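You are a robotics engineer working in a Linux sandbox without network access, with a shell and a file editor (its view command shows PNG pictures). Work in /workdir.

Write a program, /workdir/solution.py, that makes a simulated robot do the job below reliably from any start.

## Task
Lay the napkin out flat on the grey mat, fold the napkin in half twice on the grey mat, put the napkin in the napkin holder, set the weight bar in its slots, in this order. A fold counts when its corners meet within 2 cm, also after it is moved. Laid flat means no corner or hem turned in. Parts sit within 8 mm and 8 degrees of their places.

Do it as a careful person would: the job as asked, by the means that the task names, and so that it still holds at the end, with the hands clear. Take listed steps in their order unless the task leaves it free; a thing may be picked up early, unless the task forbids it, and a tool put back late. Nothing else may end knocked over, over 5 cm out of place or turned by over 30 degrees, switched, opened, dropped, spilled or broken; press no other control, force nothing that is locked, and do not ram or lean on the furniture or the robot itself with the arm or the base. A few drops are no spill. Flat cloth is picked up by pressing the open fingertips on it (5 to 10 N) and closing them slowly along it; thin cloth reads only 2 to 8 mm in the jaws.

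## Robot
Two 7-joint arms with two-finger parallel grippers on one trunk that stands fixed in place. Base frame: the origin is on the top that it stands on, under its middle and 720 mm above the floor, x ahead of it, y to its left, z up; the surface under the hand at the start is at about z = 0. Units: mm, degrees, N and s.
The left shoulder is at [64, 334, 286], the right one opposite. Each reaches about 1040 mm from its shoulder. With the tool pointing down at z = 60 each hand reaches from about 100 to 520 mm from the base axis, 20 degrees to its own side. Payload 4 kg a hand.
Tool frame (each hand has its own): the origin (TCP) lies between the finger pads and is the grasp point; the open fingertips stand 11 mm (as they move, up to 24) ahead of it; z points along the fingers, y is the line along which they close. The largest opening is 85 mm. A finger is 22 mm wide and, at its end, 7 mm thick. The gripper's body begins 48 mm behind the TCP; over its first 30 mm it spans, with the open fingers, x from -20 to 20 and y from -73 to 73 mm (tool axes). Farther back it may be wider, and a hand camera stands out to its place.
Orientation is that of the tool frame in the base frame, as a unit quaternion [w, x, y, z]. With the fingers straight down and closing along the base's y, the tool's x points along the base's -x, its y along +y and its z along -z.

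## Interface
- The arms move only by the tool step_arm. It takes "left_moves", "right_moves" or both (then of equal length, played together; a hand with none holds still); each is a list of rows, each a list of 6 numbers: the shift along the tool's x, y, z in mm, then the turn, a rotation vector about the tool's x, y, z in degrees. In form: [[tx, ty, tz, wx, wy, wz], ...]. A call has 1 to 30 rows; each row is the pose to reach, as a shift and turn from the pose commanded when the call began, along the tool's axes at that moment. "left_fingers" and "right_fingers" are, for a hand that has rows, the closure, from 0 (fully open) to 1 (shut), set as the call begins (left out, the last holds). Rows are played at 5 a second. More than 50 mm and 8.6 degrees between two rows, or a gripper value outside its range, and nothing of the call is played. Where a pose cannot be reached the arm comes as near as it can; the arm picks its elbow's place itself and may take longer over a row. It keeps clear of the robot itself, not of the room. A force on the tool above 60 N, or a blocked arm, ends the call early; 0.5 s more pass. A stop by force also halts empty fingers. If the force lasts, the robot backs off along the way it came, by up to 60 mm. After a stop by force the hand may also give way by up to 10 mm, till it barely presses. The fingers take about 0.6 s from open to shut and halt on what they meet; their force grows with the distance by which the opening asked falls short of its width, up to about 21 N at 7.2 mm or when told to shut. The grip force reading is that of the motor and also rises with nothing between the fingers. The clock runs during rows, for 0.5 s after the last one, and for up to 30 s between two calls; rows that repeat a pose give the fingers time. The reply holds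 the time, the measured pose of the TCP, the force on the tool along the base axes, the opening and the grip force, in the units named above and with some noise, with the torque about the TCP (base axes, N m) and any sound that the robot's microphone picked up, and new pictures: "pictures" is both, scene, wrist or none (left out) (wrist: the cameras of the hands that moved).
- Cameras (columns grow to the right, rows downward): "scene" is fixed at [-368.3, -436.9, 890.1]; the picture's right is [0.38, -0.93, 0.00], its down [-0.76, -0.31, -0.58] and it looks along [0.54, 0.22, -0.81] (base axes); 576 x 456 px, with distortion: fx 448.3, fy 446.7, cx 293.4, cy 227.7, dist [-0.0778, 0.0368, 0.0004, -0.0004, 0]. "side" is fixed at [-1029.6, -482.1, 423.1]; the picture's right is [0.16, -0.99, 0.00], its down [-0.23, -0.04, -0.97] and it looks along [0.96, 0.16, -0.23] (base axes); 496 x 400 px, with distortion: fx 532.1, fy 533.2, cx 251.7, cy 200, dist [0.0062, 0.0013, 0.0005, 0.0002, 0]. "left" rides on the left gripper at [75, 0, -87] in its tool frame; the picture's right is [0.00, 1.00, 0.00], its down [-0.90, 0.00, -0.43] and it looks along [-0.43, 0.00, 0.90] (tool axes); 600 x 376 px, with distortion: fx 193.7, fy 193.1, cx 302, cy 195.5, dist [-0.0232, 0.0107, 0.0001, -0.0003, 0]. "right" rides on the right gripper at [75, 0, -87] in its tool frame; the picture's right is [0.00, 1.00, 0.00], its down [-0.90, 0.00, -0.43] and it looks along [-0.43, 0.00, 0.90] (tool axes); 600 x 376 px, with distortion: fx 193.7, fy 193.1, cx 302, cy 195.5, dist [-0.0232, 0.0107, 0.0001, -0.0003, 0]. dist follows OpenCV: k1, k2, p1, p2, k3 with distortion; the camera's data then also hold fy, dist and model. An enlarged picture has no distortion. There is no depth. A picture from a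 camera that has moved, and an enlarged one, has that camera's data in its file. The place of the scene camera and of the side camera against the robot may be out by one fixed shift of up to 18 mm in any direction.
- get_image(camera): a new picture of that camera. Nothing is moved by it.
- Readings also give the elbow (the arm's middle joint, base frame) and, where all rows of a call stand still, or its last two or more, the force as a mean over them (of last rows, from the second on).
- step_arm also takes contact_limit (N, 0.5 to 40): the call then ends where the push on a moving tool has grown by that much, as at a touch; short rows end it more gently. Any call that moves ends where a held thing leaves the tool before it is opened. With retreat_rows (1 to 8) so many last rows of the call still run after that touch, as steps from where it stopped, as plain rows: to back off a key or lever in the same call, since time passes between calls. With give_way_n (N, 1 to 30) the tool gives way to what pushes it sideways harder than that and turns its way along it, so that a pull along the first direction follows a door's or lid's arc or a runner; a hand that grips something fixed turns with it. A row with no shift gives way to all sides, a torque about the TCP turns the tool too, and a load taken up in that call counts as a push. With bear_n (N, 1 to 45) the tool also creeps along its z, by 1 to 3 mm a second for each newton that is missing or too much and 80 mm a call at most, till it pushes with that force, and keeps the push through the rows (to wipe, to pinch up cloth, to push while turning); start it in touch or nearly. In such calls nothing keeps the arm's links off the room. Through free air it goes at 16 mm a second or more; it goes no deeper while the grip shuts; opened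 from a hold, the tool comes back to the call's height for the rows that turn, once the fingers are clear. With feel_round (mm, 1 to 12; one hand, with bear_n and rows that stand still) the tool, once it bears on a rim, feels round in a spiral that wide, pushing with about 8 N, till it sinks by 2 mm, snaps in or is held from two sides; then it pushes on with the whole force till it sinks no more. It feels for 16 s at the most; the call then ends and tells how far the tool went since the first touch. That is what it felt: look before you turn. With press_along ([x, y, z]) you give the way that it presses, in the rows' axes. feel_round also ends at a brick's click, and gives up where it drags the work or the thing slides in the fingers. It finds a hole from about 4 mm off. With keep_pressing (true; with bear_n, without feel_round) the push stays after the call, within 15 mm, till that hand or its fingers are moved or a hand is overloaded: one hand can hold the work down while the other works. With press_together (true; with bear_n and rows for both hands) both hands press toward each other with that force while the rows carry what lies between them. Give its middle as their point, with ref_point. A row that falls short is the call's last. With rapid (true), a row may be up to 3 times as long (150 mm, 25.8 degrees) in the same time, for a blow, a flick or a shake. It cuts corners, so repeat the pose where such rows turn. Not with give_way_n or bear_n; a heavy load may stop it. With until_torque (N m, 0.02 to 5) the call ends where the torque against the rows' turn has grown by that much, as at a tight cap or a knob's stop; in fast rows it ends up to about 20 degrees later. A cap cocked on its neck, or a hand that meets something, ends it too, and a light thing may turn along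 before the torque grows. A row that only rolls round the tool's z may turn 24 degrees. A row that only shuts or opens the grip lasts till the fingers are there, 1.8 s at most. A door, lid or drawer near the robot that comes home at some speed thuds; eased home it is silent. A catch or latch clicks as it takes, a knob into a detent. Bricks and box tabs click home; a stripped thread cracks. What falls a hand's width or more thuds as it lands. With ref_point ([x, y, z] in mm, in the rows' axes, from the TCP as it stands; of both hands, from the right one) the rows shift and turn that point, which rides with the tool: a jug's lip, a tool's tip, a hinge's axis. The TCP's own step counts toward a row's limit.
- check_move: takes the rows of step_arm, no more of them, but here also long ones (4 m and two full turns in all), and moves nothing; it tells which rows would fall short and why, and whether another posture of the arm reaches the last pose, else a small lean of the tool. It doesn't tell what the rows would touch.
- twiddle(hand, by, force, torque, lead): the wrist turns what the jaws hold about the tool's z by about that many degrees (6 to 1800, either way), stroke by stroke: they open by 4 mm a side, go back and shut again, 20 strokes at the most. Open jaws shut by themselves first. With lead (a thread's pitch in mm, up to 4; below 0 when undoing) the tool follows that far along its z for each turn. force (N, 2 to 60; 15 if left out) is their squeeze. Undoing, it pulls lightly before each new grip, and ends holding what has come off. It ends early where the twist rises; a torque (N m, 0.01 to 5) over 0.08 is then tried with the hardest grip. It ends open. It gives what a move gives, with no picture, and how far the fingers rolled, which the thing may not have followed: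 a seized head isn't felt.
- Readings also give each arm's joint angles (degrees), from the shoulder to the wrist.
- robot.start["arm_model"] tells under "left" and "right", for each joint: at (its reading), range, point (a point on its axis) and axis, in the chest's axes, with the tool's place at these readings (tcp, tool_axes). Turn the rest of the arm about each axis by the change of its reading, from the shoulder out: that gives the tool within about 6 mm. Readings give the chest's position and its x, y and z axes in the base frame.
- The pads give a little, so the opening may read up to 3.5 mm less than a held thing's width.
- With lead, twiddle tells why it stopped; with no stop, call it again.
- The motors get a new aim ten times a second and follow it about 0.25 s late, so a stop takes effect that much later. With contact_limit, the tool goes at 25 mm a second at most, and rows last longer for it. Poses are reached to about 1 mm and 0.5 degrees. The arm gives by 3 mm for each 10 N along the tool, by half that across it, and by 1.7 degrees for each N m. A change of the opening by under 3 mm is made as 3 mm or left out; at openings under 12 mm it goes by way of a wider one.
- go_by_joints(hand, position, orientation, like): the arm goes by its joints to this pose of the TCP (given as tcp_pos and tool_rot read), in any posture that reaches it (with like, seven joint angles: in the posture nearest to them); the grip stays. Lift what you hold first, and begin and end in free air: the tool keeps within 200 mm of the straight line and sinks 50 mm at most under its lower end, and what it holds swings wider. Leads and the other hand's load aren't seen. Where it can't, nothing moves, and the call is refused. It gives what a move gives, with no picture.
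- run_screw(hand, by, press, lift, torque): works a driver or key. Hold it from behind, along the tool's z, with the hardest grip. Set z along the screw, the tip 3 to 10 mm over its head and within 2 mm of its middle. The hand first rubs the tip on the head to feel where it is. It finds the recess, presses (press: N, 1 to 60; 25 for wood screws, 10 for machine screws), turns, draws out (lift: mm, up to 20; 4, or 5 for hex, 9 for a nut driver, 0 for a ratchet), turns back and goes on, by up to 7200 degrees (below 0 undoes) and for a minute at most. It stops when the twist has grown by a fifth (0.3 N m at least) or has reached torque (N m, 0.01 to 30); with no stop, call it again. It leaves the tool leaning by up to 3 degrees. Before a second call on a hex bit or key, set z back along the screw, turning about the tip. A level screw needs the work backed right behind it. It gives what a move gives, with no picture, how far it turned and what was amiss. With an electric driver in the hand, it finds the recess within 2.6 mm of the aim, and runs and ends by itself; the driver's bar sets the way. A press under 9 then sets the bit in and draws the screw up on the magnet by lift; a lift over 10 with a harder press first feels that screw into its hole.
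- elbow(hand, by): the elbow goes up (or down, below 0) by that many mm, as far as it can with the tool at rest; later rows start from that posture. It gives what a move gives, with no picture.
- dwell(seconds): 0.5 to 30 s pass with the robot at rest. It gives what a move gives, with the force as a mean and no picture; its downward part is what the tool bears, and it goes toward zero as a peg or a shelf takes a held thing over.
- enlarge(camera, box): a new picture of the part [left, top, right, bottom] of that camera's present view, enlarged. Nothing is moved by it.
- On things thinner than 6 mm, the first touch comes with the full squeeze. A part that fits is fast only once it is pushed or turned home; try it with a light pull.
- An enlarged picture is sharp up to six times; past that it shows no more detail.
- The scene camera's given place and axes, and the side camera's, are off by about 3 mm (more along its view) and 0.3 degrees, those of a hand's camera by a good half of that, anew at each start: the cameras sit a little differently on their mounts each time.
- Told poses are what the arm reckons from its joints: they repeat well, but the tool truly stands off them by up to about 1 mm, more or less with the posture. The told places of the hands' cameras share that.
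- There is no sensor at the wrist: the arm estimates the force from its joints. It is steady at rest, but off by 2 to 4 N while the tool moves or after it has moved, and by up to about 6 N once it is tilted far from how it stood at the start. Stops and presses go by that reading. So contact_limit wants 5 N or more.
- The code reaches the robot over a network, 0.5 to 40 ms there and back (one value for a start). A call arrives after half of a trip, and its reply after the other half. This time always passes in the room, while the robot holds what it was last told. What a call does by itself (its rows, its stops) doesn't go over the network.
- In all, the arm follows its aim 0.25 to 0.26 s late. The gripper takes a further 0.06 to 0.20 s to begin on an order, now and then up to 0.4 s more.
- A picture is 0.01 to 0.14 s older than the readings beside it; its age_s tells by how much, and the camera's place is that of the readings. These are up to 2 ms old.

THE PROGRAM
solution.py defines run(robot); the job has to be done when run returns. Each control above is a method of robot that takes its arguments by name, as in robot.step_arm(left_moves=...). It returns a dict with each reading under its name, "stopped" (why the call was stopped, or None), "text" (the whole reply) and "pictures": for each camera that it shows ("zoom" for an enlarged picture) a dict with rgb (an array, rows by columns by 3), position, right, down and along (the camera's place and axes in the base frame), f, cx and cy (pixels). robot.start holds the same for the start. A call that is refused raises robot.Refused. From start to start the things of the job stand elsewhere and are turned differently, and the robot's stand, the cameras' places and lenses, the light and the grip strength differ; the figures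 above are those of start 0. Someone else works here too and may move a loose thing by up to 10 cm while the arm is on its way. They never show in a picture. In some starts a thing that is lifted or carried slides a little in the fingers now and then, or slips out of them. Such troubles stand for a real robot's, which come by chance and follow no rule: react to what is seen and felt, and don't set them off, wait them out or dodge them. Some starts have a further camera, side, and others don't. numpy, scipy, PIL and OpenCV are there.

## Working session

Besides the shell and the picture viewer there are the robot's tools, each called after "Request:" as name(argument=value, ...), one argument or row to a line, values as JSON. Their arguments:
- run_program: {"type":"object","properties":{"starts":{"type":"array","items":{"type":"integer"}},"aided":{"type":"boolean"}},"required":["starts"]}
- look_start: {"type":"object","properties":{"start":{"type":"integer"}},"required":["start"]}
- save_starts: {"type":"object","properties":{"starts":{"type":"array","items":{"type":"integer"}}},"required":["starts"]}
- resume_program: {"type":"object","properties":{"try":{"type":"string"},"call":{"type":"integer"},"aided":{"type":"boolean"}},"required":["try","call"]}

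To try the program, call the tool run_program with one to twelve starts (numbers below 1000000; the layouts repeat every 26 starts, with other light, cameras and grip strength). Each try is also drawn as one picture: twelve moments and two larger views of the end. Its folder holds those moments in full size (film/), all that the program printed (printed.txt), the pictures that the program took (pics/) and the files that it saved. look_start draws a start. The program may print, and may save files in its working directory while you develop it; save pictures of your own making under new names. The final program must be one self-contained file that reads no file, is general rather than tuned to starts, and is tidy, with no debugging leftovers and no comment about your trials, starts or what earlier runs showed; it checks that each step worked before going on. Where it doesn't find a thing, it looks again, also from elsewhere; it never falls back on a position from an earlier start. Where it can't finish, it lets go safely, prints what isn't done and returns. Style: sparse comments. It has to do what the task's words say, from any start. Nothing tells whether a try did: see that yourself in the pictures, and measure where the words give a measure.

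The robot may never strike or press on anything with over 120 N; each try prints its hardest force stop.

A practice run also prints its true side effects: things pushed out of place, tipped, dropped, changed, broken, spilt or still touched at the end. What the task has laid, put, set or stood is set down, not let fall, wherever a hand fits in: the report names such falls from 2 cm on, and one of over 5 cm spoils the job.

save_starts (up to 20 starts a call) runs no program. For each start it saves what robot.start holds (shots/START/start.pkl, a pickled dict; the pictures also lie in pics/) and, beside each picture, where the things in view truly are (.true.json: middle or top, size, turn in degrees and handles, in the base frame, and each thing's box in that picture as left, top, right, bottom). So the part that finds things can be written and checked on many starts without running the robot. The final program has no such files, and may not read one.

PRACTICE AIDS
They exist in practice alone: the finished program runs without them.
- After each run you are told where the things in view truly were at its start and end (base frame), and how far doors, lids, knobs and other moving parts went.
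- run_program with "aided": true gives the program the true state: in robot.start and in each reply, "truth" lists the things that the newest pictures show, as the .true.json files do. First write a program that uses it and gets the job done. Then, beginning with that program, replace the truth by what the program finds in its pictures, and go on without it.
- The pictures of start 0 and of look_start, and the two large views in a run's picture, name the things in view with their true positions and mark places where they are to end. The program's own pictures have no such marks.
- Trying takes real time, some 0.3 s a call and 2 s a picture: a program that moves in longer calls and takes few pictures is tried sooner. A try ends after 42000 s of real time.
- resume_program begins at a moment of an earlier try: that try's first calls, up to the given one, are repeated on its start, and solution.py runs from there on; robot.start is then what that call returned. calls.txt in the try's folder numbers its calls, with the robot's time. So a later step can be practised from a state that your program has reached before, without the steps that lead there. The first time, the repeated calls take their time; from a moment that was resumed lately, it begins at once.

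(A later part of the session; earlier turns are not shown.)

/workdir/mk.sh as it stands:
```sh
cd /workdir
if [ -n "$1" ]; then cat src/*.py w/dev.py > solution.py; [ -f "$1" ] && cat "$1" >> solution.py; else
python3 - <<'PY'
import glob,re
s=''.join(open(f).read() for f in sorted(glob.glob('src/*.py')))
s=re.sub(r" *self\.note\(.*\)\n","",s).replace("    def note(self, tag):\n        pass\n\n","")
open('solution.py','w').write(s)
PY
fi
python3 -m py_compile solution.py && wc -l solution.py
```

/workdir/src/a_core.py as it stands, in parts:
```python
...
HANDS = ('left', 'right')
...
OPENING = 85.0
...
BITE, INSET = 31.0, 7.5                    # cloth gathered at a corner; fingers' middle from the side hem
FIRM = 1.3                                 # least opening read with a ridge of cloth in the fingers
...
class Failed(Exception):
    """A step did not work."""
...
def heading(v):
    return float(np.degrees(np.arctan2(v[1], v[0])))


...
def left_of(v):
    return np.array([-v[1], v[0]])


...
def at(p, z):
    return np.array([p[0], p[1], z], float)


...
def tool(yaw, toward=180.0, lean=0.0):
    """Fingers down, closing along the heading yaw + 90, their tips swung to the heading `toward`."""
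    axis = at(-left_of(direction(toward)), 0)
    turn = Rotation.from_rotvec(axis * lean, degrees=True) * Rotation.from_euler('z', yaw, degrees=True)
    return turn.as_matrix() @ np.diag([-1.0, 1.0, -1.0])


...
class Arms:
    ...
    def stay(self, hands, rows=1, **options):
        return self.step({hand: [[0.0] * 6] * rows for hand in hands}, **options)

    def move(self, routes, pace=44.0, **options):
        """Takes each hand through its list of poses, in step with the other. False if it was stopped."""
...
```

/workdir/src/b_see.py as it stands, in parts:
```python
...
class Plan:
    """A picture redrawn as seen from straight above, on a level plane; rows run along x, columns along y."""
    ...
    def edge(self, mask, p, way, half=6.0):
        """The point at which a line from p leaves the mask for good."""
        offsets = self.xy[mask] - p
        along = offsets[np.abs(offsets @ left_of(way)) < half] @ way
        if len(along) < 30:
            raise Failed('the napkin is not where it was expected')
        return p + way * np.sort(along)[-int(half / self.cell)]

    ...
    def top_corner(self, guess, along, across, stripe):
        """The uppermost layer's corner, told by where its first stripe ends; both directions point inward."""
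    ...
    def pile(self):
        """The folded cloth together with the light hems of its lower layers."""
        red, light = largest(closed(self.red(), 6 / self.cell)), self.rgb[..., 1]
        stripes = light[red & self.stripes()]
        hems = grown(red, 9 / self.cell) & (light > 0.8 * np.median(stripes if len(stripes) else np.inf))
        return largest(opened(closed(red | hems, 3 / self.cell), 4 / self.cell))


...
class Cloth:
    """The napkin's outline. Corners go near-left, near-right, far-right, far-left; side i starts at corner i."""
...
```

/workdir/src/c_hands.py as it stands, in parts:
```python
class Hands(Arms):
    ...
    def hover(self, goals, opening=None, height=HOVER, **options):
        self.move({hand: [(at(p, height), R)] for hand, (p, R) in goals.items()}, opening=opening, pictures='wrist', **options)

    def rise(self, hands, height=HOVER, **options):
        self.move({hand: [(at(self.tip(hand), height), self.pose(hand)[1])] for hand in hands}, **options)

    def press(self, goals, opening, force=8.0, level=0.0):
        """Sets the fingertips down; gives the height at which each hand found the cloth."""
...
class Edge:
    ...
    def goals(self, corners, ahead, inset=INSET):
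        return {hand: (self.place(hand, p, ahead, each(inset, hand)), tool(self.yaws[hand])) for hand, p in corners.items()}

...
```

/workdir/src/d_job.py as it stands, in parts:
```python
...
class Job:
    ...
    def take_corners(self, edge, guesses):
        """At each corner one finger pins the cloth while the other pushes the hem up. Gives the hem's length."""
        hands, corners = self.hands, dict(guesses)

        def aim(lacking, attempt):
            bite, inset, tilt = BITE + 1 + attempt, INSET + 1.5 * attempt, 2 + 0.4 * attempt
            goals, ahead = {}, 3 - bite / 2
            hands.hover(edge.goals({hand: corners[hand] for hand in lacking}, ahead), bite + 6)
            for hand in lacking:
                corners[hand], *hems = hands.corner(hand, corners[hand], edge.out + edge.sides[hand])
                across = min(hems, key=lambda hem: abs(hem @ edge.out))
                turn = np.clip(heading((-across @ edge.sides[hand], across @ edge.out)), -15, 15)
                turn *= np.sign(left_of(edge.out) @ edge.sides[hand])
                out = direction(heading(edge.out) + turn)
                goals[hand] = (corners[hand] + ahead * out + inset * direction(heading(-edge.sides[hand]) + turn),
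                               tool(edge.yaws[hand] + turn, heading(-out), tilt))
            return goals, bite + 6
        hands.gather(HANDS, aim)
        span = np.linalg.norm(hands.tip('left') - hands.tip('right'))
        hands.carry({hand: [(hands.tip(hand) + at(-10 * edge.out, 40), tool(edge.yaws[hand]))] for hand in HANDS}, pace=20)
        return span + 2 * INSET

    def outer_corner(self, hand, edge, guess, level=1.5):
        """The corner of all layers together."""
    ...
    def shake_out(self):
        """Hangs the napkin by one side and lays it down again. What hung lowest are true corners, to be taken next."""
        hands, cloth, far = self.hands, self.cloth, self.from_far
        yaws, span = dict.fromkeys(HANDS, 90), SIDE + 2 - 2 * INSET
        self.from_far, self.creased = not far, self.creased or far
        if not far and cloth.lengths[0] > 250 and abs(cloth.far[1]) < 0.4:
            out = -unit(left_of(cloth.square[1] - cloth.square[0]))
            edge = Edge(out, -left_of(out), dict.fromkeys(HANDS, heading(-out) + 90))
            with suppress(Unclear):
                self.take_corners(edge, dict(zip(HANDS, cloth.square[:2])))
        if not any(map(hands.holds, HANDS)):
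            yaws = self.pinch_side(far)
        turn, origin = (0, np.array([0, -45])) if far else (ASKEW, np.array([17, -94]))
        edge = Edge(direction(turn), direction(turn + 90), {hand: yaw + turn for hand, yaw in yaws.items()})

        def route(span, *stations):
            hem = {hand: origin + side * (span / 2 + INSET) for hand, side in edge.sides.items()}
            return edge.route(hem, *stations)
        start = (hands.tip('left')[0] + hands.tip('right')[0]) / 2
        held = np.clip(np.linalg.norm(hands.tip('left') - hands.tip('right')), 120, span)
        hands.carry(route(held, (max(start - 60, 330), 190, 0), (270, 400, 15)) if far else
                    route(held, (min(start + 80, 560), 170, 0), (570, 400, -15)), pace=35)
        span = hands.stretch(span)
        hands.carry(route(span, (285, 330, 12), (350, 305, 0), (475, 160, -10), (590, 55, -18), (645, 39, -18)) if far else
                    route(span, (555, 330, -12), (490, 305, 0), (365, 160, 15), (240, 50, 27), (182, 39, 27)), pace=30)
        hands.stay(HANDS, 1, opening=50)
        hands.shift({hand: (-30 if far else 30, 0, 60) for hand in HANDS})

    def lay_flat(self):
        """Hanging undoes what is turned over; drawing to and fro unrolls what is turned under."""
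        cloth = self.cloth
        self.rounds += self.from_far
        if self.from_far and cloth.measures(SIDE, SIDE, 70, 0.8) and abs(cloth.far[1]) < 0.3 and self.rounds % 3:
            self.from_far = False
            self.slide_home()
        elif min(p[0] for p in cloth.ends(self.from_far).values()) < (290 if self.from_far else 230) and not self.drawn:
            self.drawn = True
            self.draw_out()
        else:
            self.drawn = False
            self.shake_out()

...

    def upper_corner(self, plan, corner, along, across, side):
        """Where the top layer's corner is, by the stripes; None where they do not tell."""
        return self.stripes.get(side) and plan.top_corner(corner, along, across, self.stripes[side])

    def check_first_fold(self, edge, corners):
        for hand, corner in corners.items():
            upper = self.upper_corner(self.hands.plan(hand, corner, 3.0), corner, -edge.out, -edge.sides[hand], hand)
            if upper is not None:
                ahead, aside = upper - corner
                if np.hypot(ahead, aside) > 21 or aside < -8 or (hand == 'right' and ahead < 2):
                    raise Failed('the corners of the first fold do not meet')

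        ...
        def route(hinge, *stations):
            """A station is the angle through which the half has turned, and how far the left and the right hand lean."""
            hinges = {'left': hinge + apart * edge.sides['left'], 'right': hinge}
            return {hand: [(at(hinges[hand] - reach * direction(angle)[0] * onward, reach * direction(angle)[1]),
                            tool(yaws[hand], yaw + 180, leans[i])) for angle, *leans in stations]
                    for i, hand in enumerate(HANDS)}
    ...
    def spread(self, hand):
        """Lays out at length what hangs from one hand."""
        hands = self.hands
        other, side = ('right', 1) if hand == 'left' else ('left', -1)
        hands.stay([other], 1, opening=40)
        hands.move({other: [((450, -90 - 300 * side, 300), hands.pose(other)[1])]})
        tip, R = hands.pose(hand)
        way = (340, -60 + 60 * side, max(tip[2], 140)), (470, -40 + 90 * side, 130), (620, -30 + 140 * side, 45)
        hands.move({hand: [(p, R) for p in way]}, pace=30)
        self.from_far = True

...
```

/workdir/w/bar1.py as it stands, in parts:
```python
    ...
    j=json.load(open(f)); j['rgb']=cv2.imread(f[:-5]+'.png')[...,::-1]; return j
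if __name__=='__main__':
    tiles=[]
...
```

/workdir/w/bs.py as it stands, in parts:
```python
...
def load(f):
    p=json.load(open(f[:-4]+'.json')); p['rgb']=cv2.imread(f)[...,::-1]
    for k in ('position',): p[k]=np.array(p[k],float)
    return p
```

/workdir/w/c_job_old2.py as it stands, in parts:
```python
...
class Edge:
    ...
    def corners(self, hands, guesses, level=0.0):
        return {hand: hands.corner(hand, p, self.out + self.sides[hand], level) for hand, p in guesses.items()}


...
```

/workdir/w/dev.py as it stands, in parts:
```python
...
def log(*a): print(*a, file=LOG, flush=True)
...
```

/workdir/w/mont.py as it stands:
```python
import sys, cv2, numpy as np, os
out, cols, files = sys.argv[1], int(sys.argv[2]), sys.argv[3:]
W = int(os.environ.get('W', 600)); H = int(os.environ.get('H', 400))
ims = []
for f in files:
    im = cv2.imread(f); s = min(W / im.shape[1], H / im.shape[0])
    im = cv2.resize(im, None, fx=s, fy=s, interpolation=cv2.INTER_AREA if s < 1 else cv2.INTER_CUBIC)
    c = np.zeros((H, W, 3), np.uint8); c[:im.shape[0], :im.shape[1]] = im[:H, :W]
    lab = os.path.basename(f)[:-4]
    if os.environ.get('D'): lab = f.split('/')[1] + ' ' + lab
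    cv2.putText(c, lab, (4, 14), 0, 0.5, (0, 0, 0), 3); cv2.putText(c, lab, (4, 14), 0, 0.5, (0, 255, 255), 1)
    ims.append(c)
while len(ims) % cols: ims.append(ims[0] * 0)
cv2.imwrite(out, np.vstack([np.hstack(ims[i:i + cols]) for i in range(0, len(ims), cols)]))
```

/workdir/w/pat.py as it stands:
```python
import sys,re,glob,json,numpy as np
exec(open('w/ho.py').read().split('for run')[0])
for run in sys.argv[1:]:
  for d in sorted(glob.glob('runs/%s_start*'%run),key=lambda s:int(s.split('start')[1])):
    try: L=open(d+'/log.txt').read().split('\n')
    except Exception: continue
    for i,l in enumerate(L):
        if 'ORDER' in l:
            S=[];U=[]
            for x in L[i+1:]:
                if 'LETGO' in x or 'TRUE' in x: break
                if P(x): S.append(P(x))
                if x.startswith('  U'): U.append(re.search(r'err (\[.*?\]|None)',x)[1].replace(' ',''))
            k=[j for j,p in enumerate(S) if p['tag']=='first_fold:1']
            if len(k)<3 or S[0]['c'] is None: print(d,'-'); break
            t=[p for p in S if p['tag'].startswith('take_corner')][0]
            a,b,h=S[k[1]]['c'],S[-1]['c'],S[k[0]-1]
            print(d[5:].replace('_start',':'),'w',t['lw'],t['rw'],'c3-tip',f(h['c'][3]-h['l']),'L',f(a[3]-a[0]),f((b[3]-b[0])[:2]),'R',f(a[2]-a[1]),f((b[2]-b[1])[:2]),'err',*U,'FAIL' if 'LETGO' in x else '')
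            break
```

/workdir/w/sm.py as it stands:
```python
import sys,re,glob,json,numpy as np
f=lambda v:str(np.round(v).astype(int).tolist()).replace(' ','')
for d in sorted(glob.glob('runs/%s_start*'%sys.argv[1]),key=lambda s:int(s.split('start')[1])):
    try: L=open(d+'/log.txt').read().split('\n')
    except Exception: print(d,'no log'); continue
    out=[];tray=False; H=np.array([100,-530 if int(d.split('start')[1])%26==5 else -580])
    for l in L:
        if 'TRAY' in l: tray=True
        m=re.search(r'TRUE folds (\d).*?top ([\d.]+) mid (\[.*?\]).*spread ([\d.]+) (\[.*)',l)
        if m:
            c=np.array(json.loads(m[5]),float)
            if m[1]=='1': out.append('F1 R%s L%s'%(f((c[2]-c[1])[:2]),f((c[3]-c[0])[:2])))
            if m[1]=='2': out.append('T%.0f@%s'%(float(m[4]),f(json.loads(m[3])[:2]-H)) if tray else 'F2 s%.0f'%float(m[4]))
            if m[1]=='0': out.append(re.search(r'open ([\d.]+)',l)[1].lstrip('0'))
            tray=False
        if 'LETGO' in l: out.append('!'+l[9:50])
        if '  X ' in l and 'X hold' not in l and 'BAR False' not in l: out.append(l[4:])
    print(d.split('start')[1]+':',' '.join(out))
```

Request:
resume_program(
  try="191_start155",
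  call=76,
  aided=true,
)

```text
start 155: the program ran to its end; ended at 165 s after 8 calls; force stops 0; side effects: none; picture: runs/208_start155/film.png
truly, at the start (base frame, mm): napkin middle [247.0, -68.0, 10.0], its own corners [[165.0, 106.0, 1.0], [92.0, -159.0, 2.0], [211.0, -177.0, 2.0], [344.0, 56.0, 4.0]], 53% lying open; grey mat top [182.0, -180.0, 0.0], turned -90.0 degrees; napkin holder top [100.0, -580.0, 4.0], turned -90.0 degrees; weight bar middle [290.0, -459.0, 17.0], turned -103.0 degrees
truly, at the end (base frame, mm): napkin middle [323.0, -115.0, 2.0], its own corners [[405.0, 72.0, 1.0], [410.0, -302.0, 5.0], [421.0, -294.0, 1.0], [401.0, 68.0, 2.0]], 51% lying open; grey mat top [182.0, -180.0, 0.0], turned -90.0 degrees; napkin holder top [100.0, -580.0, 4.0], turned -90.0 degrees; weight bar middle [602.0, -571.0, 17.0], turned 90.0 degrees; fittings case leaflet middle [404.0, -480.0, -172.0], turned -90.0 degrees; plate rack leaflet middle [404.0, 120.0, -172.0], turned -90.0 degrees; napkin holder middle [100.0, -580.0, 21.0], turned -90.0 degrees
V 2 before [-10, 8, 1] [405, 73, 1]; after [-4, -4, 1] [405, 72, 1];
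```

```bash
cd /workdir && cat runs/{181,185,187,191,197}_start*/log.txt | grep "P take_corners" | awk '$6=="2.00"{print $3,$4,$5,$7,$8}' > /tmp/p.txt; python3 - <<'E'
import numpy as np
R=[l.split() for l in open('/tmp/p.txt')]
print(len(R))
for lo,hi in ((0,1.4),(1.4,1.6),(1.6,1.8),(1.8,2.0),(2.0,2.2),(2.2,2.4),(2.4,9)):
    w=np.array([float(r[4]) for r in R if lo<=abs(float(r[2]))<hi]); print(lo,hi,len(w),'weak',(w<1.3).sum(),'one',((w>=1.3)&(w<1.8)).sum(),'wedge',(w>5).sum())
print([r for r in R if float(r[4])<1.3])
E
cat runs/{181,185,187,191,197}_start*/log.txt | grep "^take_corner" | grep -o " w[0-9.]*" | sort | uniq -c
```

```text
128
0 1.4 0 weak 0 one 0 wedge 0
1.4 1.6 16 weak 1 one 5 wedge 0
1.6 1.8 75 weak 1 one 16 wedge 0
1.8 2.0 33 weak 1 one 8 wedge 0
2.0 2.2 3 weak 0 one 2 wedge 0
2.2 2.4 1 weak 0 one 0 wedge 0
2.4 9 0 weak 0 one 0 wedge 0
[['first_fold', 'left', '1.86', '6.7', '0.0'], ['first_fold', 'left', '1.46', '7.8', '0.0'], ['first_fold', 'left', '1.78', '7.8', '0.0']]
      2  w0.7
      1  w1.4
     10  w1.5
     29  w1.6
     12  w1.7
     58  w1.9
    137  w2.0
     22  w2.1
     19  w2.2
      4  w2.3
      2  w2.9
```

```bash
cd /workdir && python3 - <<'E'
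p='src/d_job.py'; s=open(p).read()
old=s[s.index("        hands.stay(HANDS, 1, opening=50)\n        hands.move({hand: [(at(p, 50), R)]"):s.index("    def upper_corner")]
new='''        hands.stay(HANDS, 1, opening=50)
        self.pat_down(edge, aims)
        hands.hover(edge.goals(corners, -15, {'left': -5, 'right': 65}), OPENING, 110)
        self.check_first_fold(edge, corners)
        self.folds = 1

    def pat_down(self, edge, corners):
        """Flattens the corners that were pinched. The left one is first brushed back, or its tip may roll under."""
        hands, pats = self.hands, edge.goals(corners, -22, 10)
        hands.move({hand: [(at(p, 50), R)] for hand, (p, R) in pats.items()})
        hands.stay(HANDS, 1, opening=0)
        hands.move(edge.route({'left': corners['left']}, (12, 30, 0), (12, 9, 0), (-22, 9, 0), (-22, 30, 0)), pace=12)
        hands.press(pats, 0, 6.0, 2.0)
        hands.rise(HANDS)

'''
s=s.replace(old,new)
s=s.replace('''tool(edge.yaws[hand]))] for hand in HANDS}, pace=20)
        return span + 2 * INSET''','''tool(edge.yaws[hand]))] for hand in HANDS}, pace=20)
        if min(map(hands.width, HANDS)) < FIRM:
            raise Failed('a corner slips in the fingers')
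        return span + 2 * INSET''')
s=s.replace("hands.move({hand: [(p, R) for p in way]}, pace=30)","hands.move({hand: [(p, tool(heading(-R[:, 0]))) for p in way]}, pace=30)")
open(p,'w').write(s)
E
diff w/src_196/d_job.py src/d_job.py | grep -c '^[<>]'; sh mk.sh dev
```

```text
57
1484 solution.py
```

Request:
run_program(
  starts=[170,171,172,173,174,175,176,177,178,179,180,181],
  aided=true,
)

```text
start 170: the program ran to its end; ended at 416 s after 208 calls; force stops 0; side effects: none; picture: runs/209_start170/film.png
truly, at the start (base frame, mm): napkin middle [218.0, -121.0, 11.0], its own corners [[155.0, 64.0, 1.0], [55.0, -190.0, 1.0], [170.0, -231.0, 19.0], [315.0, -20.0, 4.0]], 52% lying open; grey mat top [182.0, -180.0, 0.0], turned -90.0 degrees; napkin holder top [100.0, -580.0, 4.0], turned -90.0 degrees; weight bar middle [280.0, -570.0, 17.0], turned -98.0 degrees
truly, at the end (base frame, mm): napkin middle [93.0, -584.0, 8.0], its own corners [[175.0, -677.0, 5.0], [179.0, -667.0, 9.0], [187.0, -669.0, 8.0], [182.0, -677.0, 6.0]], 26% lying open; grey mat top [182.0, -180.0, 0.0], turned -90.0 degrees; napkin holder top [100.0, -580.0, 4.0], turned -90.0 degrees; weight bar middle [100.0, -582.0, 35.0], turned -90.0 degrees; napkin holder middle [100.0, -580.0, 21.0], turned -90.0 degrees

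start 171: the program ran to its end; ended at 404 s after 199 calls; force stops 0; side effects: none; picture: runs/209_start171/film.png
truly, at the start (base frame, mm): napkin middle [253.0, -35.0, 11.0], its own corners [[91.0, 86.0, 1.0], [154.0, -182.0, 1.0], [311.0, -185.0, 3.0], [283.0, 127.0, 2.0]], 54% lying open; grey mat top [182.0, -180.0, 0.0], turned -90.0 degrees; napkin holder top [100.0, -580.0, 4.0], turned -90.0 degrees; weight bar middle [294.0, -616.0, 17.0], turned -77.0 degrees; napkin holder middle [100.0, -580.0, 21.0], turned -90.0 degrees
truly, at the end (base frame, mm): napkin middle [96.0, -581.0, 9.0], its own corners [[186.0, -669.0, 5.0], [180.0, -665.0, 11.0], [187.0, -669.0, 11.0], [186.0, -675.0, 5.0]], 25% lying open; grey mat top [182.0, -180.0, 0.0], turned -90.0 degrees; napkin holder top [100.0, -580.0, 4.0], turned -90.0 degrees; weight bar middle [101.0, -578.0, 35.0], turned 90.0 degrees; napkin holder middle [100.0, -580.0, 21.0], turned -90.0 degrees

start 172: the program ran to its end; ended at 622 s after 300 calls; force stops 0; side effects: none; picture: runs/209_start172/film.png
truly, at the start (base frame, mm): napkin middle [270.0, -94.0, 10.0], its own corners [[187.0, 85.0, 1.0], [112.0, -180.0, 1.0], [231.0, -221.0, 9.0], [381.0, 42.0, 1.0]], 54% lying open; grey mat top [182.0, -180.0, 0.0], turned -90.0 degrees; napkin holder top [100.0, -580.0, 4.0], turned -90.0 degrees; weight bar middle [282.0, -525.0, 17.0], turned 96.0 degrees; napkin holder middle [100.0, -580.0, 21.0], turned -90.0 degrees
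truly, at the end (base frame, mm): napkin middle [98.0, -580.0, 8.0], its own corners [[186.0, -673.0, 5.0], [178.0, -667.0, 11.0], [184.0, -671.0, 10.0], [186.0, -679.0, 5.0]], 25% lying open; grey mat top [182.0, -180.0, 0.0], turned -90.0 degrees; napkin holder top [100.0, -580.0, 4.0], turned -90.0 degrees; weight bar middle [101.0, -580.0, 35.0], turned 90.0 degrees; napkin holder middle [100.0, -580.0, 21.0], turned -90.0 degrees

start 173: the program ran to its end; ended at 354 s after 168 calls; force stops 0; side effects: none; picture: runs/209_start173/film.png
truly, at the start (base frame, mm): napkin middle [255.0, -62.0, 9.0], its own corners [[172.0, 120.0, 8.0], [97.0, -141.0, 1.0], [232.0, -210.0, 8.0], [345.0, 53.0, 9.0]], 54% lying open; grey mat top [182.0, -180.0, 0.0], turned -90.0 degrees; napkin holder top [100.0, -580.0, 4.0], turned -90.0 degrees; weight bar middle [300.0, -514.0, 17.0], turned -86.0 degrees; napkin holder middle [100.0, -580.0, 21.0], turned -90.0 degrees
truly, at the end (base frame, mm): napkin middle [99.0, -586.0, 8.0], its own corners [[189.0, -674.0, 5.0], [183.0, -672.0, 9.0], [198.0, -670.0, 9.0], [200.0, -675.0, 6.0]], 27% lying open; grey mat top [182.0, -180.0, 0.0], turned -90.0 degrees; napkin holder top [100.0, -580.0, 4.0], turned -90.0 degrees; weight bar middle [100.0, -581.0, 35.0], turned -90.0 degrees; napkin holder middle [100.0, -580.0, 21.0], turned -90.0 degrees

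start 174: the program ran to its end; ended at 380 s after 180 calls; force stops 0; side effects: none; picture: runs/209_start174/film.png
truly, at the start (base frame, mm): napkin middle [263.0, -122.0, 10.0], its own corners [[116.0, 21.0, 1.0], [142.0, -254.0, 1.0], [280.0, -261.0, 6.0], [336.0, 53.0, 28.0]], 55% lying open; grey mat top [182.0, -180.0, 0.0], turned -90.0 degrees; napkin holder top [100.0, -580.0, 4.0], turned -90.0 degrees; weight bar middle [272.0, -606.0, 17.0], turned -97.0 degrees; napkin holder middle [100.0, -580.0, 21.0], turned -90.0 degrees
truly, at the end (base frame, mm): napkin middle [101.0, -576.0, 8.0], its own corners [[193.0, -661.0, 5.0], [188.0, -658.0, 10.0], [202.0, -657.0, 11.0], [203.0, -662.0, 6.0]], 27% lying open; grey mat top [182.0, -180.0, 0.0], turned -90.0 degrees; napkin holder top [100.0, -580.0, 4.0], turned -90.0 degrees; weight bar middle [100.0, -581.0, 35.0], turned -90.0 degrees; napkin holder middle [100.0, -580.0, 21.0], turned -90.0 degrees

start 175: the program ran to its end; ended at 374 s after 183 calls; force stops 0; side effects: none; picture: runs/209_start175/film.png
truly, at the start (base frame, mm): napkin middle [184.0, -84.0, 11.0], its own corners [[92.0, 95.0, 5.0], [24.0, -170.0, 1.0], [146.0, -222.0, 12.0], [303.0, 55.0, 9.0]], 53% lying open; grey mat top [182.0, -180.0, 0.0], turned -90.0 degrees; napkin holder top [100.0, -580.0, 4.0], turned -90.0 degrees; weight bar middle [279.0, -460.0, 17.0], turned 82.0 degrees
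truly, at the end (base frame, mm): napkin middle [92.0, -580.0, 9.0], its own corners [[185.0, -668.0, 5.0], [177.0, -662.0, 13.0], [186.0, -662.0, 14.0], [188.0, -671.0, 5.0]], 26% lying open; grey mat top [182.0, -180.0, 0.0], turned -90.0 degrees; napkin holder top [100.0, -580.0, 4.0], turned -90.0 degrees; weight bar middle [99.0, -581.0, 35.0], turned 90.0 degrees; napkin holder middle [100.0, -580.0, 21.0], turned -90.0 degrees

start 176: the program ran to its end; ended at 418 s after 208 calls; force stops 0; side effects: none; picture: runs/209_start176/film.png
truly, at the start (base frame, mm): napkin middle [206.0, -129.0, 11.0], its own corners [[112.0, 58.0, 1.0], [46.0, -214.0, 1.0], [200.0, -282.0, 4.0], [368.0, 8.0, 4.0]], 58% lying open; grey mat top [182.0, -180.0, 0.0], turned -90.0 degrees; napkin holder top [100.0, -580.0, 4.0], turned -90.0 degrees; weight bar middle [277.0, -476.0, 17.0], turned -90.0 degrees
truly, at the end (base frame, mm): napkin middle [103.0, -573.0, 9.0], its own corners [[192.0, -660.0, 5.0], [193.0, -657.0, 10.0], [196.0, -659.0, 9.0], [202.0, -657.0, 5.0]], 25% lying open; grey mat top [182.0, -180.0, 0.0], turned -90.0 degrees; napkin holder top [100.0, -580.0, 4.0], turned -90.0 degrees; weight bar middle [100.0, -580.0, 35.0], turned -90.0 degrees; napkin holder middle [100.0, -580.0, 21.0], turned -90.0 degrees

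start 177: the program ran to its end; ended at 337 s after 159 calls; force stops 0; side effects: none; picture: runs/209_start177/film.png
truly, at the start (base frame, mm): napkin middle [215.0, -169.0, 11.0], its own corners [[146.0, 22.0, 1.0], [54.0, -237.0, 1.0], [178.0, -331.0, 14.0], [307.0, -50.0, 4.0]], 51% lying open; grey mat top [182.0, -180.0, 0.0], turned -90.0 degrees; napkin holder top [100.0, -580.0, 4.0], turned -90.0 degrees; weight bar middle [275.0, -540.0, 17.0], turned -88.0 degrees; napkin holder middle [100.0, -580.0, 21.0], turned -90.0 degrees
truly, at the end (base frame, mm): napkin middle [112.0, -578.0, 8.0], its own corners [[209.0, -669.0, 5.0], [173.0, -664.0, 9.0], [207.0, -662.0, 12.0], [212.0, -668.0, 6.0]], 27% lying open; grey mat top [182.0, -180.0, 0.0], turned -90.0 degrees; napkin holder top [100.0, -580.0, 4.0], turned -90.0 degrees; weight bar middle [99.0, -579.0, 35.0], turned -90.0 degrees; napkin holder middle [100.0, -580.0, 21.0], turned -90.0 degrees

start 178: the program ran to its end; ended at 480 s after 237 calls; force stops 0; side effects: none; picture: runs/209_start178/film.png
truly, at the start (base frame, mm): napkin middle [252.0, -140.0, 12.0], its own corners [[91.0, -24.0, 1.0], [150.0, -290.0, 1.0], [294.0, -282.0, 10.0], [325.0, 57.0, 27.0]], 52% lying open; grey mat top [182.0, -180.0, 0.0], turned -90.0 degrees; napkin holder top [100.0, -580.0, 4.0], turned -90.0 degrees; weight bar middle [291.0, -479.0, 17.0], turned -89.0 degrees; napkin holder middle [100.0, -580.0, 21.0], turned -90.0 degrees
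truly, at the end (base frame, mm): napkin middle [105.0, -577.0, 8.0], its own corners [[196.0, -668.0, 5.0], [195.0, -661.0, 9.0], [198.0, -661.0, 8.0], [200.0, -664.0, 5.0]], 25% lying open; grey mat top [182.0, -180.0, 0.0], turned -90.0 degrees; napkin holder top [100.0, -580.0, 4.0], turned -90.0 degrees; weight bar middle [101.0, -580.0, 35.0], turned -90.0 degrees; napkin holder middle [100.0, -580.0, 21.0], turned -90.0 degrees

start 179: the program ran to its end; ended at 500 s after 248 calls; force stops 0; side effects: none; picture: runs/209_start179/film.png
truly, at the start (base frame, mm): napkin middle [185.0, -159.0, 10.0], its own corners [[74.0, 9.0, 1.0], [41.0, -262.0, 1.0], [164.0, -279.0, 13.0], [278.0, -26.0, 2.0]], 54% lying open; grey mat top [182.0, -180.0, 0.0], turned -90.0 degrees; napkin holder top [100.0, -580.0, 4.0], turned -90.0 degrees; weight bar middle [272.0, -549.0, 17.0], turned -89.0 degrees
truly, at the end (base frame, mm): napkin middle [103.0, -576.0, 8.0], its own corners [[193.0, -659.0, 5.0], [183.0, -663.0, 12.0], [196.0, -661.0, 13.0], [197.0, -671.0, 5.0]], 27% lying open; grey mat top [182.0, -180.0, 0.0], turned -90.0 degrees; napkin holder top [100.0, -580.0, 4.0], turned -90.0 degrees; weight bar middle [100.0, -582.0, 35.0], turned -90.0 degrees; napkin holder middle [100.0, -580.0, 21.0], turned -90.0 degrees

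start 180: the program ran to its end; ended at 376 s after 185 calls; force stops 0; side effects: none; picture: runs/209_start180/film.png
truly, at the start (base frame, mm): napkin middle [266.0, -130.0, 12.0], its own corners [[101.0, -7.0, 1.0], [161.0, -273.0, 1.0], [314.0, -282.0, 11.0], [296.0, -13.0, 34.0]], 52% lying open; grey mat top [182.0, -180.0, 0.0], turned -90.0 degrees; napkin holder top [100.0, -580.0, 4.0], turned -90.0 degrees; weight bar middle [294.0, -608.0, 17.0], turned -114.0 degrees; napkin holder middle [100.0, -580.0, 21.0], turned -90.0 degrees
truly, at the end (base frame, mm): napkin middle [99.0, -583.0, 8.0], its own corners [[188.0, -673.0, 5.0], [182.0, -666.0, 11.0], [187.0, -674.0, 10.0], [189.0, -679.0, 5.0]], 27% lying open; grey mat top [182.0, -180.0, 0.0], turned -90.0 degrees; napkin holder top [100.0, -580.0, 4.0], turned -90.0 degrees; weight bar middle [100.0, -580.0, 35.0], turned -90.0 degrees; napkin holder middle [100.0, -580.0, 21.0], turned -90.0 degrees

start 181: the program ran to its end; ended at 352 s after 168 calls; force stops 0; side effects: none; picture: runs/209_start181/film.png
truly, at the start (base frame, mm): napkin middle [247.0, -68.0, 10.0], its own corners [[165.0, 106.0, 1.0], [92.0, -159.0, 2.0], [211.0, -177.0, 2.0], [344.0, 56.0, 4.0]], 53% lying open; grey mat top [182.0, -180.0, 0.0], turned -90.0 degrees; napkin holder top [100.0, -580.0, 4.0], turned -90.0 degrees; weight bar middle [290.0, -459.0, 17.0], turned -103.0 degrees; napkin holder middle [100.0, -580.0, 21.0], turned -90.0 degrees
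truly, at the end (base frame, mm): napkin middle [107.0, -576.0, 8.0], its own corners [[196.0, -664.0, 5.0], [191.0, -663.0, 10.0], [206.0, -659.0, 10.0], [208.0, -664.0, 5.0]], 27% lying open; grey mat top [182.0, -180.0, 0.0], turned -90.0 degrees; napkin holder top [100.0, -580.0, 4.0], turned -90.0 degrees; weight bar middle [101.0, -579.0, 35.0], turned -90.0 degrees; napkin holder middle [100.0, -580.0, 21.0], turned -90.0 degrees
```

```bash
cd /workdir; python3 w/sm.py 209 | cut -c1-700; python3 w/ho.py 209; python3 w/pat.py 209
```

```text
170: .52 !the fingers are empty .52 !the weight bar is not in the fingers .52 .52 draw .8 near 1.0 .97 .98 F1 R[9,11] L[0,6] F2 s9 drift 0.0/-1.2 T27@[-12,-3] T15@[-7,-4] !the fingers are empty BAR True [100.0,-582.0,35.0] -90.0 0
171: .54 !the fingers are empty .54 !the fingers are empty .54 .54 draw .83 near 1.0 .99 .98 F1 R[7,5] L[3,4] F2 s10 drift -1.3/-5.5 T24@[-6,0] T13@[-4,-1] BAR True [101.0,-578.0,35.0] 90.0 0
172: .54 .54 draw .79 near 1.0 .98 .99 F1 R[15,17] L[-8,11] far .92 near 1.0 .98 .99 F1 R[15,9] L[3,6] F2 s16 drift 7.6/5.4 T29@[-6,0] T14@[-2,0] !the fingers are empty !the fingers are empty !the fingers are empty T16@[-3,0] BAR True [101.0,-580.0,35.0] 90.0 0
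173: .54 .54 draw .81 near 1.0 .98 .99 F1 R[5,5] L[4,4] F2 s10 drift 5.0/3.9 T29@[-8,-5] T18@[-1,-6] BAR True [100.0,-581.0,35.0] -90.0 0
174: .55 .55 draw .78 near 1.0 .98 .98 F1 R[8,6] L[4,3] F2 s14 drift 2.5/1.9 T25@[-6,4] T16@[1,4] !the weight bar is not in the fingers BAR True [100.0,-581.0,35.0] -90.0 0
175: .53 !the weight bar is not in the fingers .53 .53 draw .76 near 1.0 .98 .98 F1 R[8,7] L[1,3] F2 s11 drift 2.8/-0.8 T21@[-9,0] T16@[-8,0] BAR True [99.0,-581.0,35.0] 90.0 0
176: .58 !the fingers are empty .58 !the fingers are empty .58 .58 draw .87 near 1.0 .96 .97 F1 R[8,10] L[-1,8] F2 s17 drift 3.6/4.0 T26@[-3,7] T10@[3,7] !the weight bar is not in the fingers BAR True [100.0,-580.0,35.0] -90.0 0
177: .51 .51 draw .76 near 1.0 .96 .97 F1 R[5,7] L[-1,4] F2 s15 drift 5.1/1.4 T39@[12,2] BAR True [99.0,-579.0,35.0] -90.0 0
178: .52 !the fingers are empty .52 .52 draw .76 near 1.0 .98 .98 F1 R[10,10] L[-8,8] F2 s10 drift 0.6/-2.1 T26@[-1,3] T8@[5,3] !the fingers are empty !the fingers are empty !the fingers are empty !the fingers are empty BAR True [101.0,-580.0,35.0] -90.0 0
179: .54 .54 draw .8 near 1.0 .97 .98 weak l !the corners of the first fold do not meet .48 far .85 near 1.0 .98 .98 F1 R[9,3] L[12,2] F2 s17 drift 8.8/7.5 T27@[-3,6] T18@[3,4] BAR True [100.0,-582.0,35.0] -90.0 0
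180: .52 .52 draw .81 near 1.0 .96 .97 F1 R[12,8] L[3,6] F2 s10 drift 3.7/1.0 T32@[-7,-4] T17@[-3,-3] T17@[-2,-3] T16@[-1,-3] BAR True [100.0,-580.0,35.0] -90.0 0
181: .53 .53 draw .79 near 1.0 .97 .97 F1 R[6,7] L[3,6] F2 s10 drift 7.6/5.9 T25@[-1,5] T18@[7,4] BAR True [101.0,-579.0,35.0] -90.0 0
209:170 R [9,11,-2] -> [5,9] lw 1.7 top 78.0 pin-c1 [-151,51] dc1 [-2,0] [-1,2] dc2 [1,2] w 2.0 2.0 2.0/2.0 
209:171 R [7,5,-3] -> [4,4] lw 1.6 top 72.0 pin-c1 [-151,50] dc1 [-1,0] [-1,0] dc2 [0,1] w 1.9 1.9 1.9/1.9 
209:172 R [15,9,-4] -> [5,4] lw 1.4 top 74.0 pin-c1 [-153,47] dc1 [-2,0] [-1,1] dc2 [0,1] w 2.2 2.2 2.2/2.2 
209:173 R [5,5,0] -> [4,3] lw 1.9 top 74.0 pin-c1 [-151,50] dc1 [-3,0] [-1,0] dc2 [-1,0] w 1.9 1.9 1.9/1.9 
209:174 R [8,6,-2] -> [3,3] lw 2.0 top 75.0 pin-c1 [-153,52] dc1 [-2,0] [-3,1] dc2 [0,0] w 2.0 2.0 2.0/2.0 
209:175 R [8,7,-1] -> [3,4] lw 2.0 top 81.0 pin-c1 [-152,50] dc1 [-2,0] [-1,1] dc2 [0,1] w 2.0 2.0 2.0/2.0 
209:176 R [8,10,-2] -> [5,9] lw 1.6 top 75.0 pin-c1 [-149,56] dc1 [0,0] [-1,1] dc2 [2,2] w 2.0 2.0 2.0/2.0 
209:177 R [5,7,-1] -> [3,5] lw 1.9 top 75.0 pin-c1 [-152,57] dc1 [-1,0] [1,2] dc2 [3,2] w 1.9 1.9 1.9/1.9 
209:178 R [10,10,-2] -> [7,9] lw 1.6 top 76.0 pin-c1 [-150,53] dc1 [-2,0] [-1,1] dc2 [-1,1] w 2.0 2.0 2.0/2.0 
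209:179 R [9,3,-1] -> [4,1] lw 1.6 top 73.0 pin-c1 [-155,48] dc1 [-2,0] [0,1] dc2 [-1,1] w 2.0 2.0 2.0/2.0 
209:180 R [12,8,-2] -> [6,5] lw 2.0 top 74.0 pin-c1 [-151,45] dc1 [-2,0] [-3,0] dc2 [-3,0] w 2.0 2.0 2.0/2.0 
209:181 R [6,7,-1] -> [3,5] lw 1.6 top 73.0 pin-c1 [-154,52] dc1 [-3,0] [-3,0] dc2 [-1,1] w 2.0 2.0 2.0/2.0 
runs/209_start170 -
runs/209_start171 -
runs/209_start172 -
runs/209_start173 -
runs/209_start174 -
runs/209_start175 -
runs/209_start176 -
runs/209_start177 -
runs/209_start178 -
runs/209_start179 -
runs/209_start180 -
runs/209_start181 -
```

```bash
cd /workdir; grep "TRAY\|  U f\|STRIPE" runs/209_start177/log.txt | cut -c1-220; ls runs/209_start177/s*tray.png runs/209_start177/s*up.png; W=500 H=500 python3 w/mont.py w/m0.png 2 runs/209_start177/s*tray.png $(ls runs/209_start177/s*up.png | tail -1)
```

```text
   STRIPE from [399.  67.] 39.3
   STRIPE from [ 364. -302.] 33.5
  U f0 l est-guess [5, 6] err [5, 2] stripe 39.29140319597297
  U f0 r est-guess [8, 6] err [0, -1] stripe 33.48607924760838
   TRAY middle [ 113.4 -575.5] turn 2.5 len [202.0, 185.0, 183.0, 192.0] sides [205.0, 183.0, 192.0, 190.0] area 0.277 truth [112.0, -578.0, 8.0]
  U f3 r est-guess [6, -3] err [33, -6] stripe 33.48607924760838
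runs/209_start177/s15_up.png
runs/209_start177/s16_up.png
runs/209_start177/s24_tray.png
runs/209_start177/s25_up.png
```

View /workdir/w/m0.png

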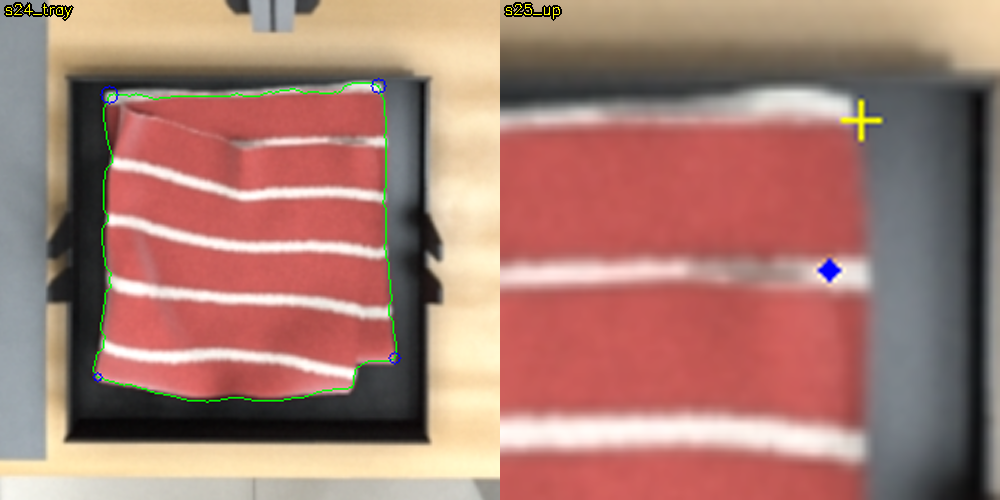

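```bash
cd /workdir && cat w/bs.py; ls runs/209_start177/pics | head -5; cat > w/tr.py <<'E'
import sys,re,glob,json,numpy as np,cv2,pickle
exec(''.join(open(f).read() for f in sorted(glob.glob('src/*.py'))))
def load(f):
    d=json.load(open(f[:-4]+'.json')); d['rgb']=cv2.imread(f)[...,::-1]; return d
def trays(run):
  for d in sorted(glob.glob('runs/%s_start*'%run),key=lambda s:int(s.split('start')[1])):
    try: L=open(d+'/log.txt').read().split('\n')
    except Exception: continue
    H=np.array([100.,-530 if int(d.split('start')[1])%26==5 else -580])
    T=[];st=None
    for i,l in enumerate(L):
        if 'STRIPE' in l: st=l.split()[-1]
        if 'TRAY' in l:
            m=re.search(r'mid (\[.*?\]).*spread ([\d.]+) (\[.*)',L[i+1]); T.append((np.array(json.loads(m[3]),float),json.loads(m[1]),st) if m else None)
    F=[]
    for f in sorted(glob.glob(d+'/pics/*right.json')):
        p=np.array(json.load(open(f))['position'])
        if np.linalg.norm(p-at(H+[115,-20],300))<9: F.append(f[:-5]+'.png')
    if len(F)!=len(T): print(d,len(F),len(T)); continue
    for k,(f,t) in enumerate(zip(F,T)):
        if t: yield d[5:].replace('_start',':'),k,H,f,t
if __name__=='__main__':
  out=[]
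  for run in sys.argv[1:]:
    for name,k,H,f,(c,mid,st) in trays(run):
        plan=Plan(load(f),H-170,H+170,8.0,1.0); m=plan.pile()&(np.abs(plan.xy-H)<113).all(-1); cl=Cloth(plan,m)
        corner,far=cl.square[2],cl.far; inward=left_of(far)
        Ls=[(corner-plan.edge(m,corner+a*inward,-far))@far for a in (35,50,70)]
        out.append((k,(corner-c[1][:2])@far,*Ls,(corner-c[0][:2])@far))
  o=np.array(out); print(len(o))
  for sel,n in ((o[:,0]==0,'first'),(o[:,0]>0,'later')):
    print(n,'short',np.percentile(o[sel,1],(0,10,50,90,100)).round())
    for j in (2,3,4):
        e=o[sel,1]-(2*o[sel,j]-375); print('  ',j,np.percentile(e,(0,5,50,95,100)).round(), 'L',np.percentile(o[sel,j],(0,50,100)).round())
E
python3 w/tr.py 181 185 187 191 209
```

```text
import sys,json,glob,cv2,numpy as np
exec(open('src/a_core.py').read()+open('src/b_see.py').read())
def load(f):
    p=json.load(open(f[:-4]+'.json')); p['rgb']=cv2.imread(f)[...,::-1]
    for k in ('position',): p[k]=np.array(p[k],float)
    return p
000_left.json
000_left.png
000_right.json
000_right.png
000_scene.json
runs/181_start83 0 6
runs/181_start88 0 3
runs/181_start89 0 2
runs/181_start90 0 3
runs/181_start91 0 1
runs/181_start92 0 2
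runs/181_start93 0 3
runs/181_start94 0 3
runs/181_start95 0 2
runs/181_start96 0 6
runs/181_start98 0 2
runs/185_start112 0 2
runs/185_start113 0 6
runs/185_start114 0 2
runs/185_start115 0 3
runs/185_start116 0 7
runs/185_start117 0 3
runs/185_start118 0 2
runs/185_start119 0 2
runs/185_start120 0 5
runs/185_start121 0 7
runs/185_start122 0 4
runs/185_start123 0 2
73
first short [ 14.  19.  25.  34. 105.]
   2 [-11. -10.   2.  26. 124.] L [178. 200. 208.]
   3 [-11. -10.  -2.  19. 123.] L [179. 202. 209.]
   4 [-12.  -9.  -1.  17. 121.] L [180. 201. 213.]
later short [  1.   5.  10.  15. 104.]
   2 [-13. -12.  -2.  44. 126.] L [168. 193. 202.]
   3 [-16. -11.  -4.  20. 124.] L [177. 194. 201.]
   4 [-12. -10.  -4.   9. 122.] L [178. 194. 200.]
```

View /workdir/start0/pics/000_scene.png

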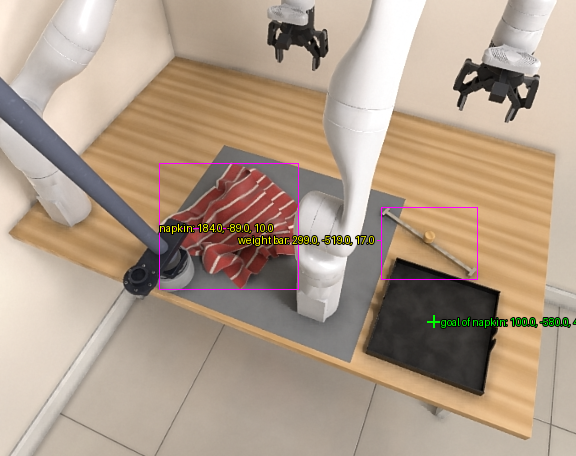

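```bash
cd /workdir && cat > w/tr2.py <<'E'
exec(open('w/tr.py').read().split("if __name__")[0])
for run in sys.argv[1:]:
    for name,k,H,f,(c,mid,st) in trays(run):
        plan=Plan(load(f),H-170,H+170,8.0,1.0); m=plan.pile()&(np.abs(plan.xy-H)<113).all(-1); cl=Cloth(plan,m)
        if k==0: corner,far=cl.square[2],cl.far; inward=left_of(far); print('\n'+name,end=' ')
        Lx=(corner-plan.edge(m,corner+50*inward,-far))@far
        true=(corner-c[1][:2])@far; g=np.clip(2*Lx-375-3,10,45)
        r=[plan.top_corner(corner-s*far+3*inward,inward,-far,float(st)) for s in (15,g)]
        print('t%.0f g%.0f'%(true,2*Lx-378),'/'.join('-' if u is None else '%.0f'%((corner-u)@far) for u in r),end=' | ')
E
python3 w/tr2.py 187 191 209
```

```text
187:136 t29 g27 32/32 | t7 g4 11/11 | 
187:137 t16 g11 17/17 | t6 g11 7/7 | 
187:138 t19 g11 25/24 | t6 g5 11/11 | 
187:139 t105 g-21 20/20 | t105 g-21 20/20 | t98 g-21 10/10 | 
187:140 t23 g29 22/22 | t11 g19 9/9 | 
187:141 t26 g29 27/27 | t5 g-3 5/5 | 
187:142 t27 g31 27/27 | t10 g3 11/11 | 
187:143 t22 g30 24/24 | t10 g12 12/12 | t8 g8 10/10 | 
191:144 t29 g17 31/31 | t6 g2 8/8 | 
191:145 t20 g22 24/24 | t3 g10 5/5 | 
191:146 t29 g25 28/28 | t8 g6 8/8 | 
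191:147 t33 g11 35/33 | t12 g1 13/13 | t10 g1 12/12 | 
191:148 t25 g28 29/29 | t8 g16 11/11 | 
191:149 t26 g25 26/26 | t14 g13 13/13 | 
191:150 t23 g30 24/24 | t9 g18 10/10 | 
191:151 t34 g20 37/38 | t11 g20 15/15 | t6 g14 10/10 | 
191:152 t23 g22 25/25 | t10 g12 11/11 | t10 g12 12/12 | 
191:153 t26 g27 26/26 | t13 g9 12/12 | 
191:154 t20 g17 23/23 | t9 g9 12/12 | t9 g9 12/12 | t8 g8 11/11 | 
191:155 t19 g12 16/17 | t9 g-6 6/6 | 
209:170 t24 g1 29/29 | t-2 g1 3/3 | 
209:171 t24 g26 26/26 | t8 g22 11/11 | 
209:172 t31 g25 30/30 | t10 g12 9/9 | t11 g14 10/10 | 
209:173 t28 g23 29/29 | t6 g5 7/7 | 
209:174 t23 g25 28/28 | t4 g11 8/8 | 
209:175 t14 g10 17/17 | t6 g10 8/8 | 
209:176 t29 g33 28/29 | t7 g6 6/6 | 
209:177 t41 g40 8/45 | 
209:178 t30 g32 30/31 | t6 g-2 7/7 | 
209:179 t24 g19 25/26 | t10 g4 9/9 | 
209:180 t34 g30 35/35 | t16 g24 17/18 | t11 g18 11/11 | t9 g16 10/10 | 
209:181 t24 g31 26/26 | t5 g-5 6/6 | 
```

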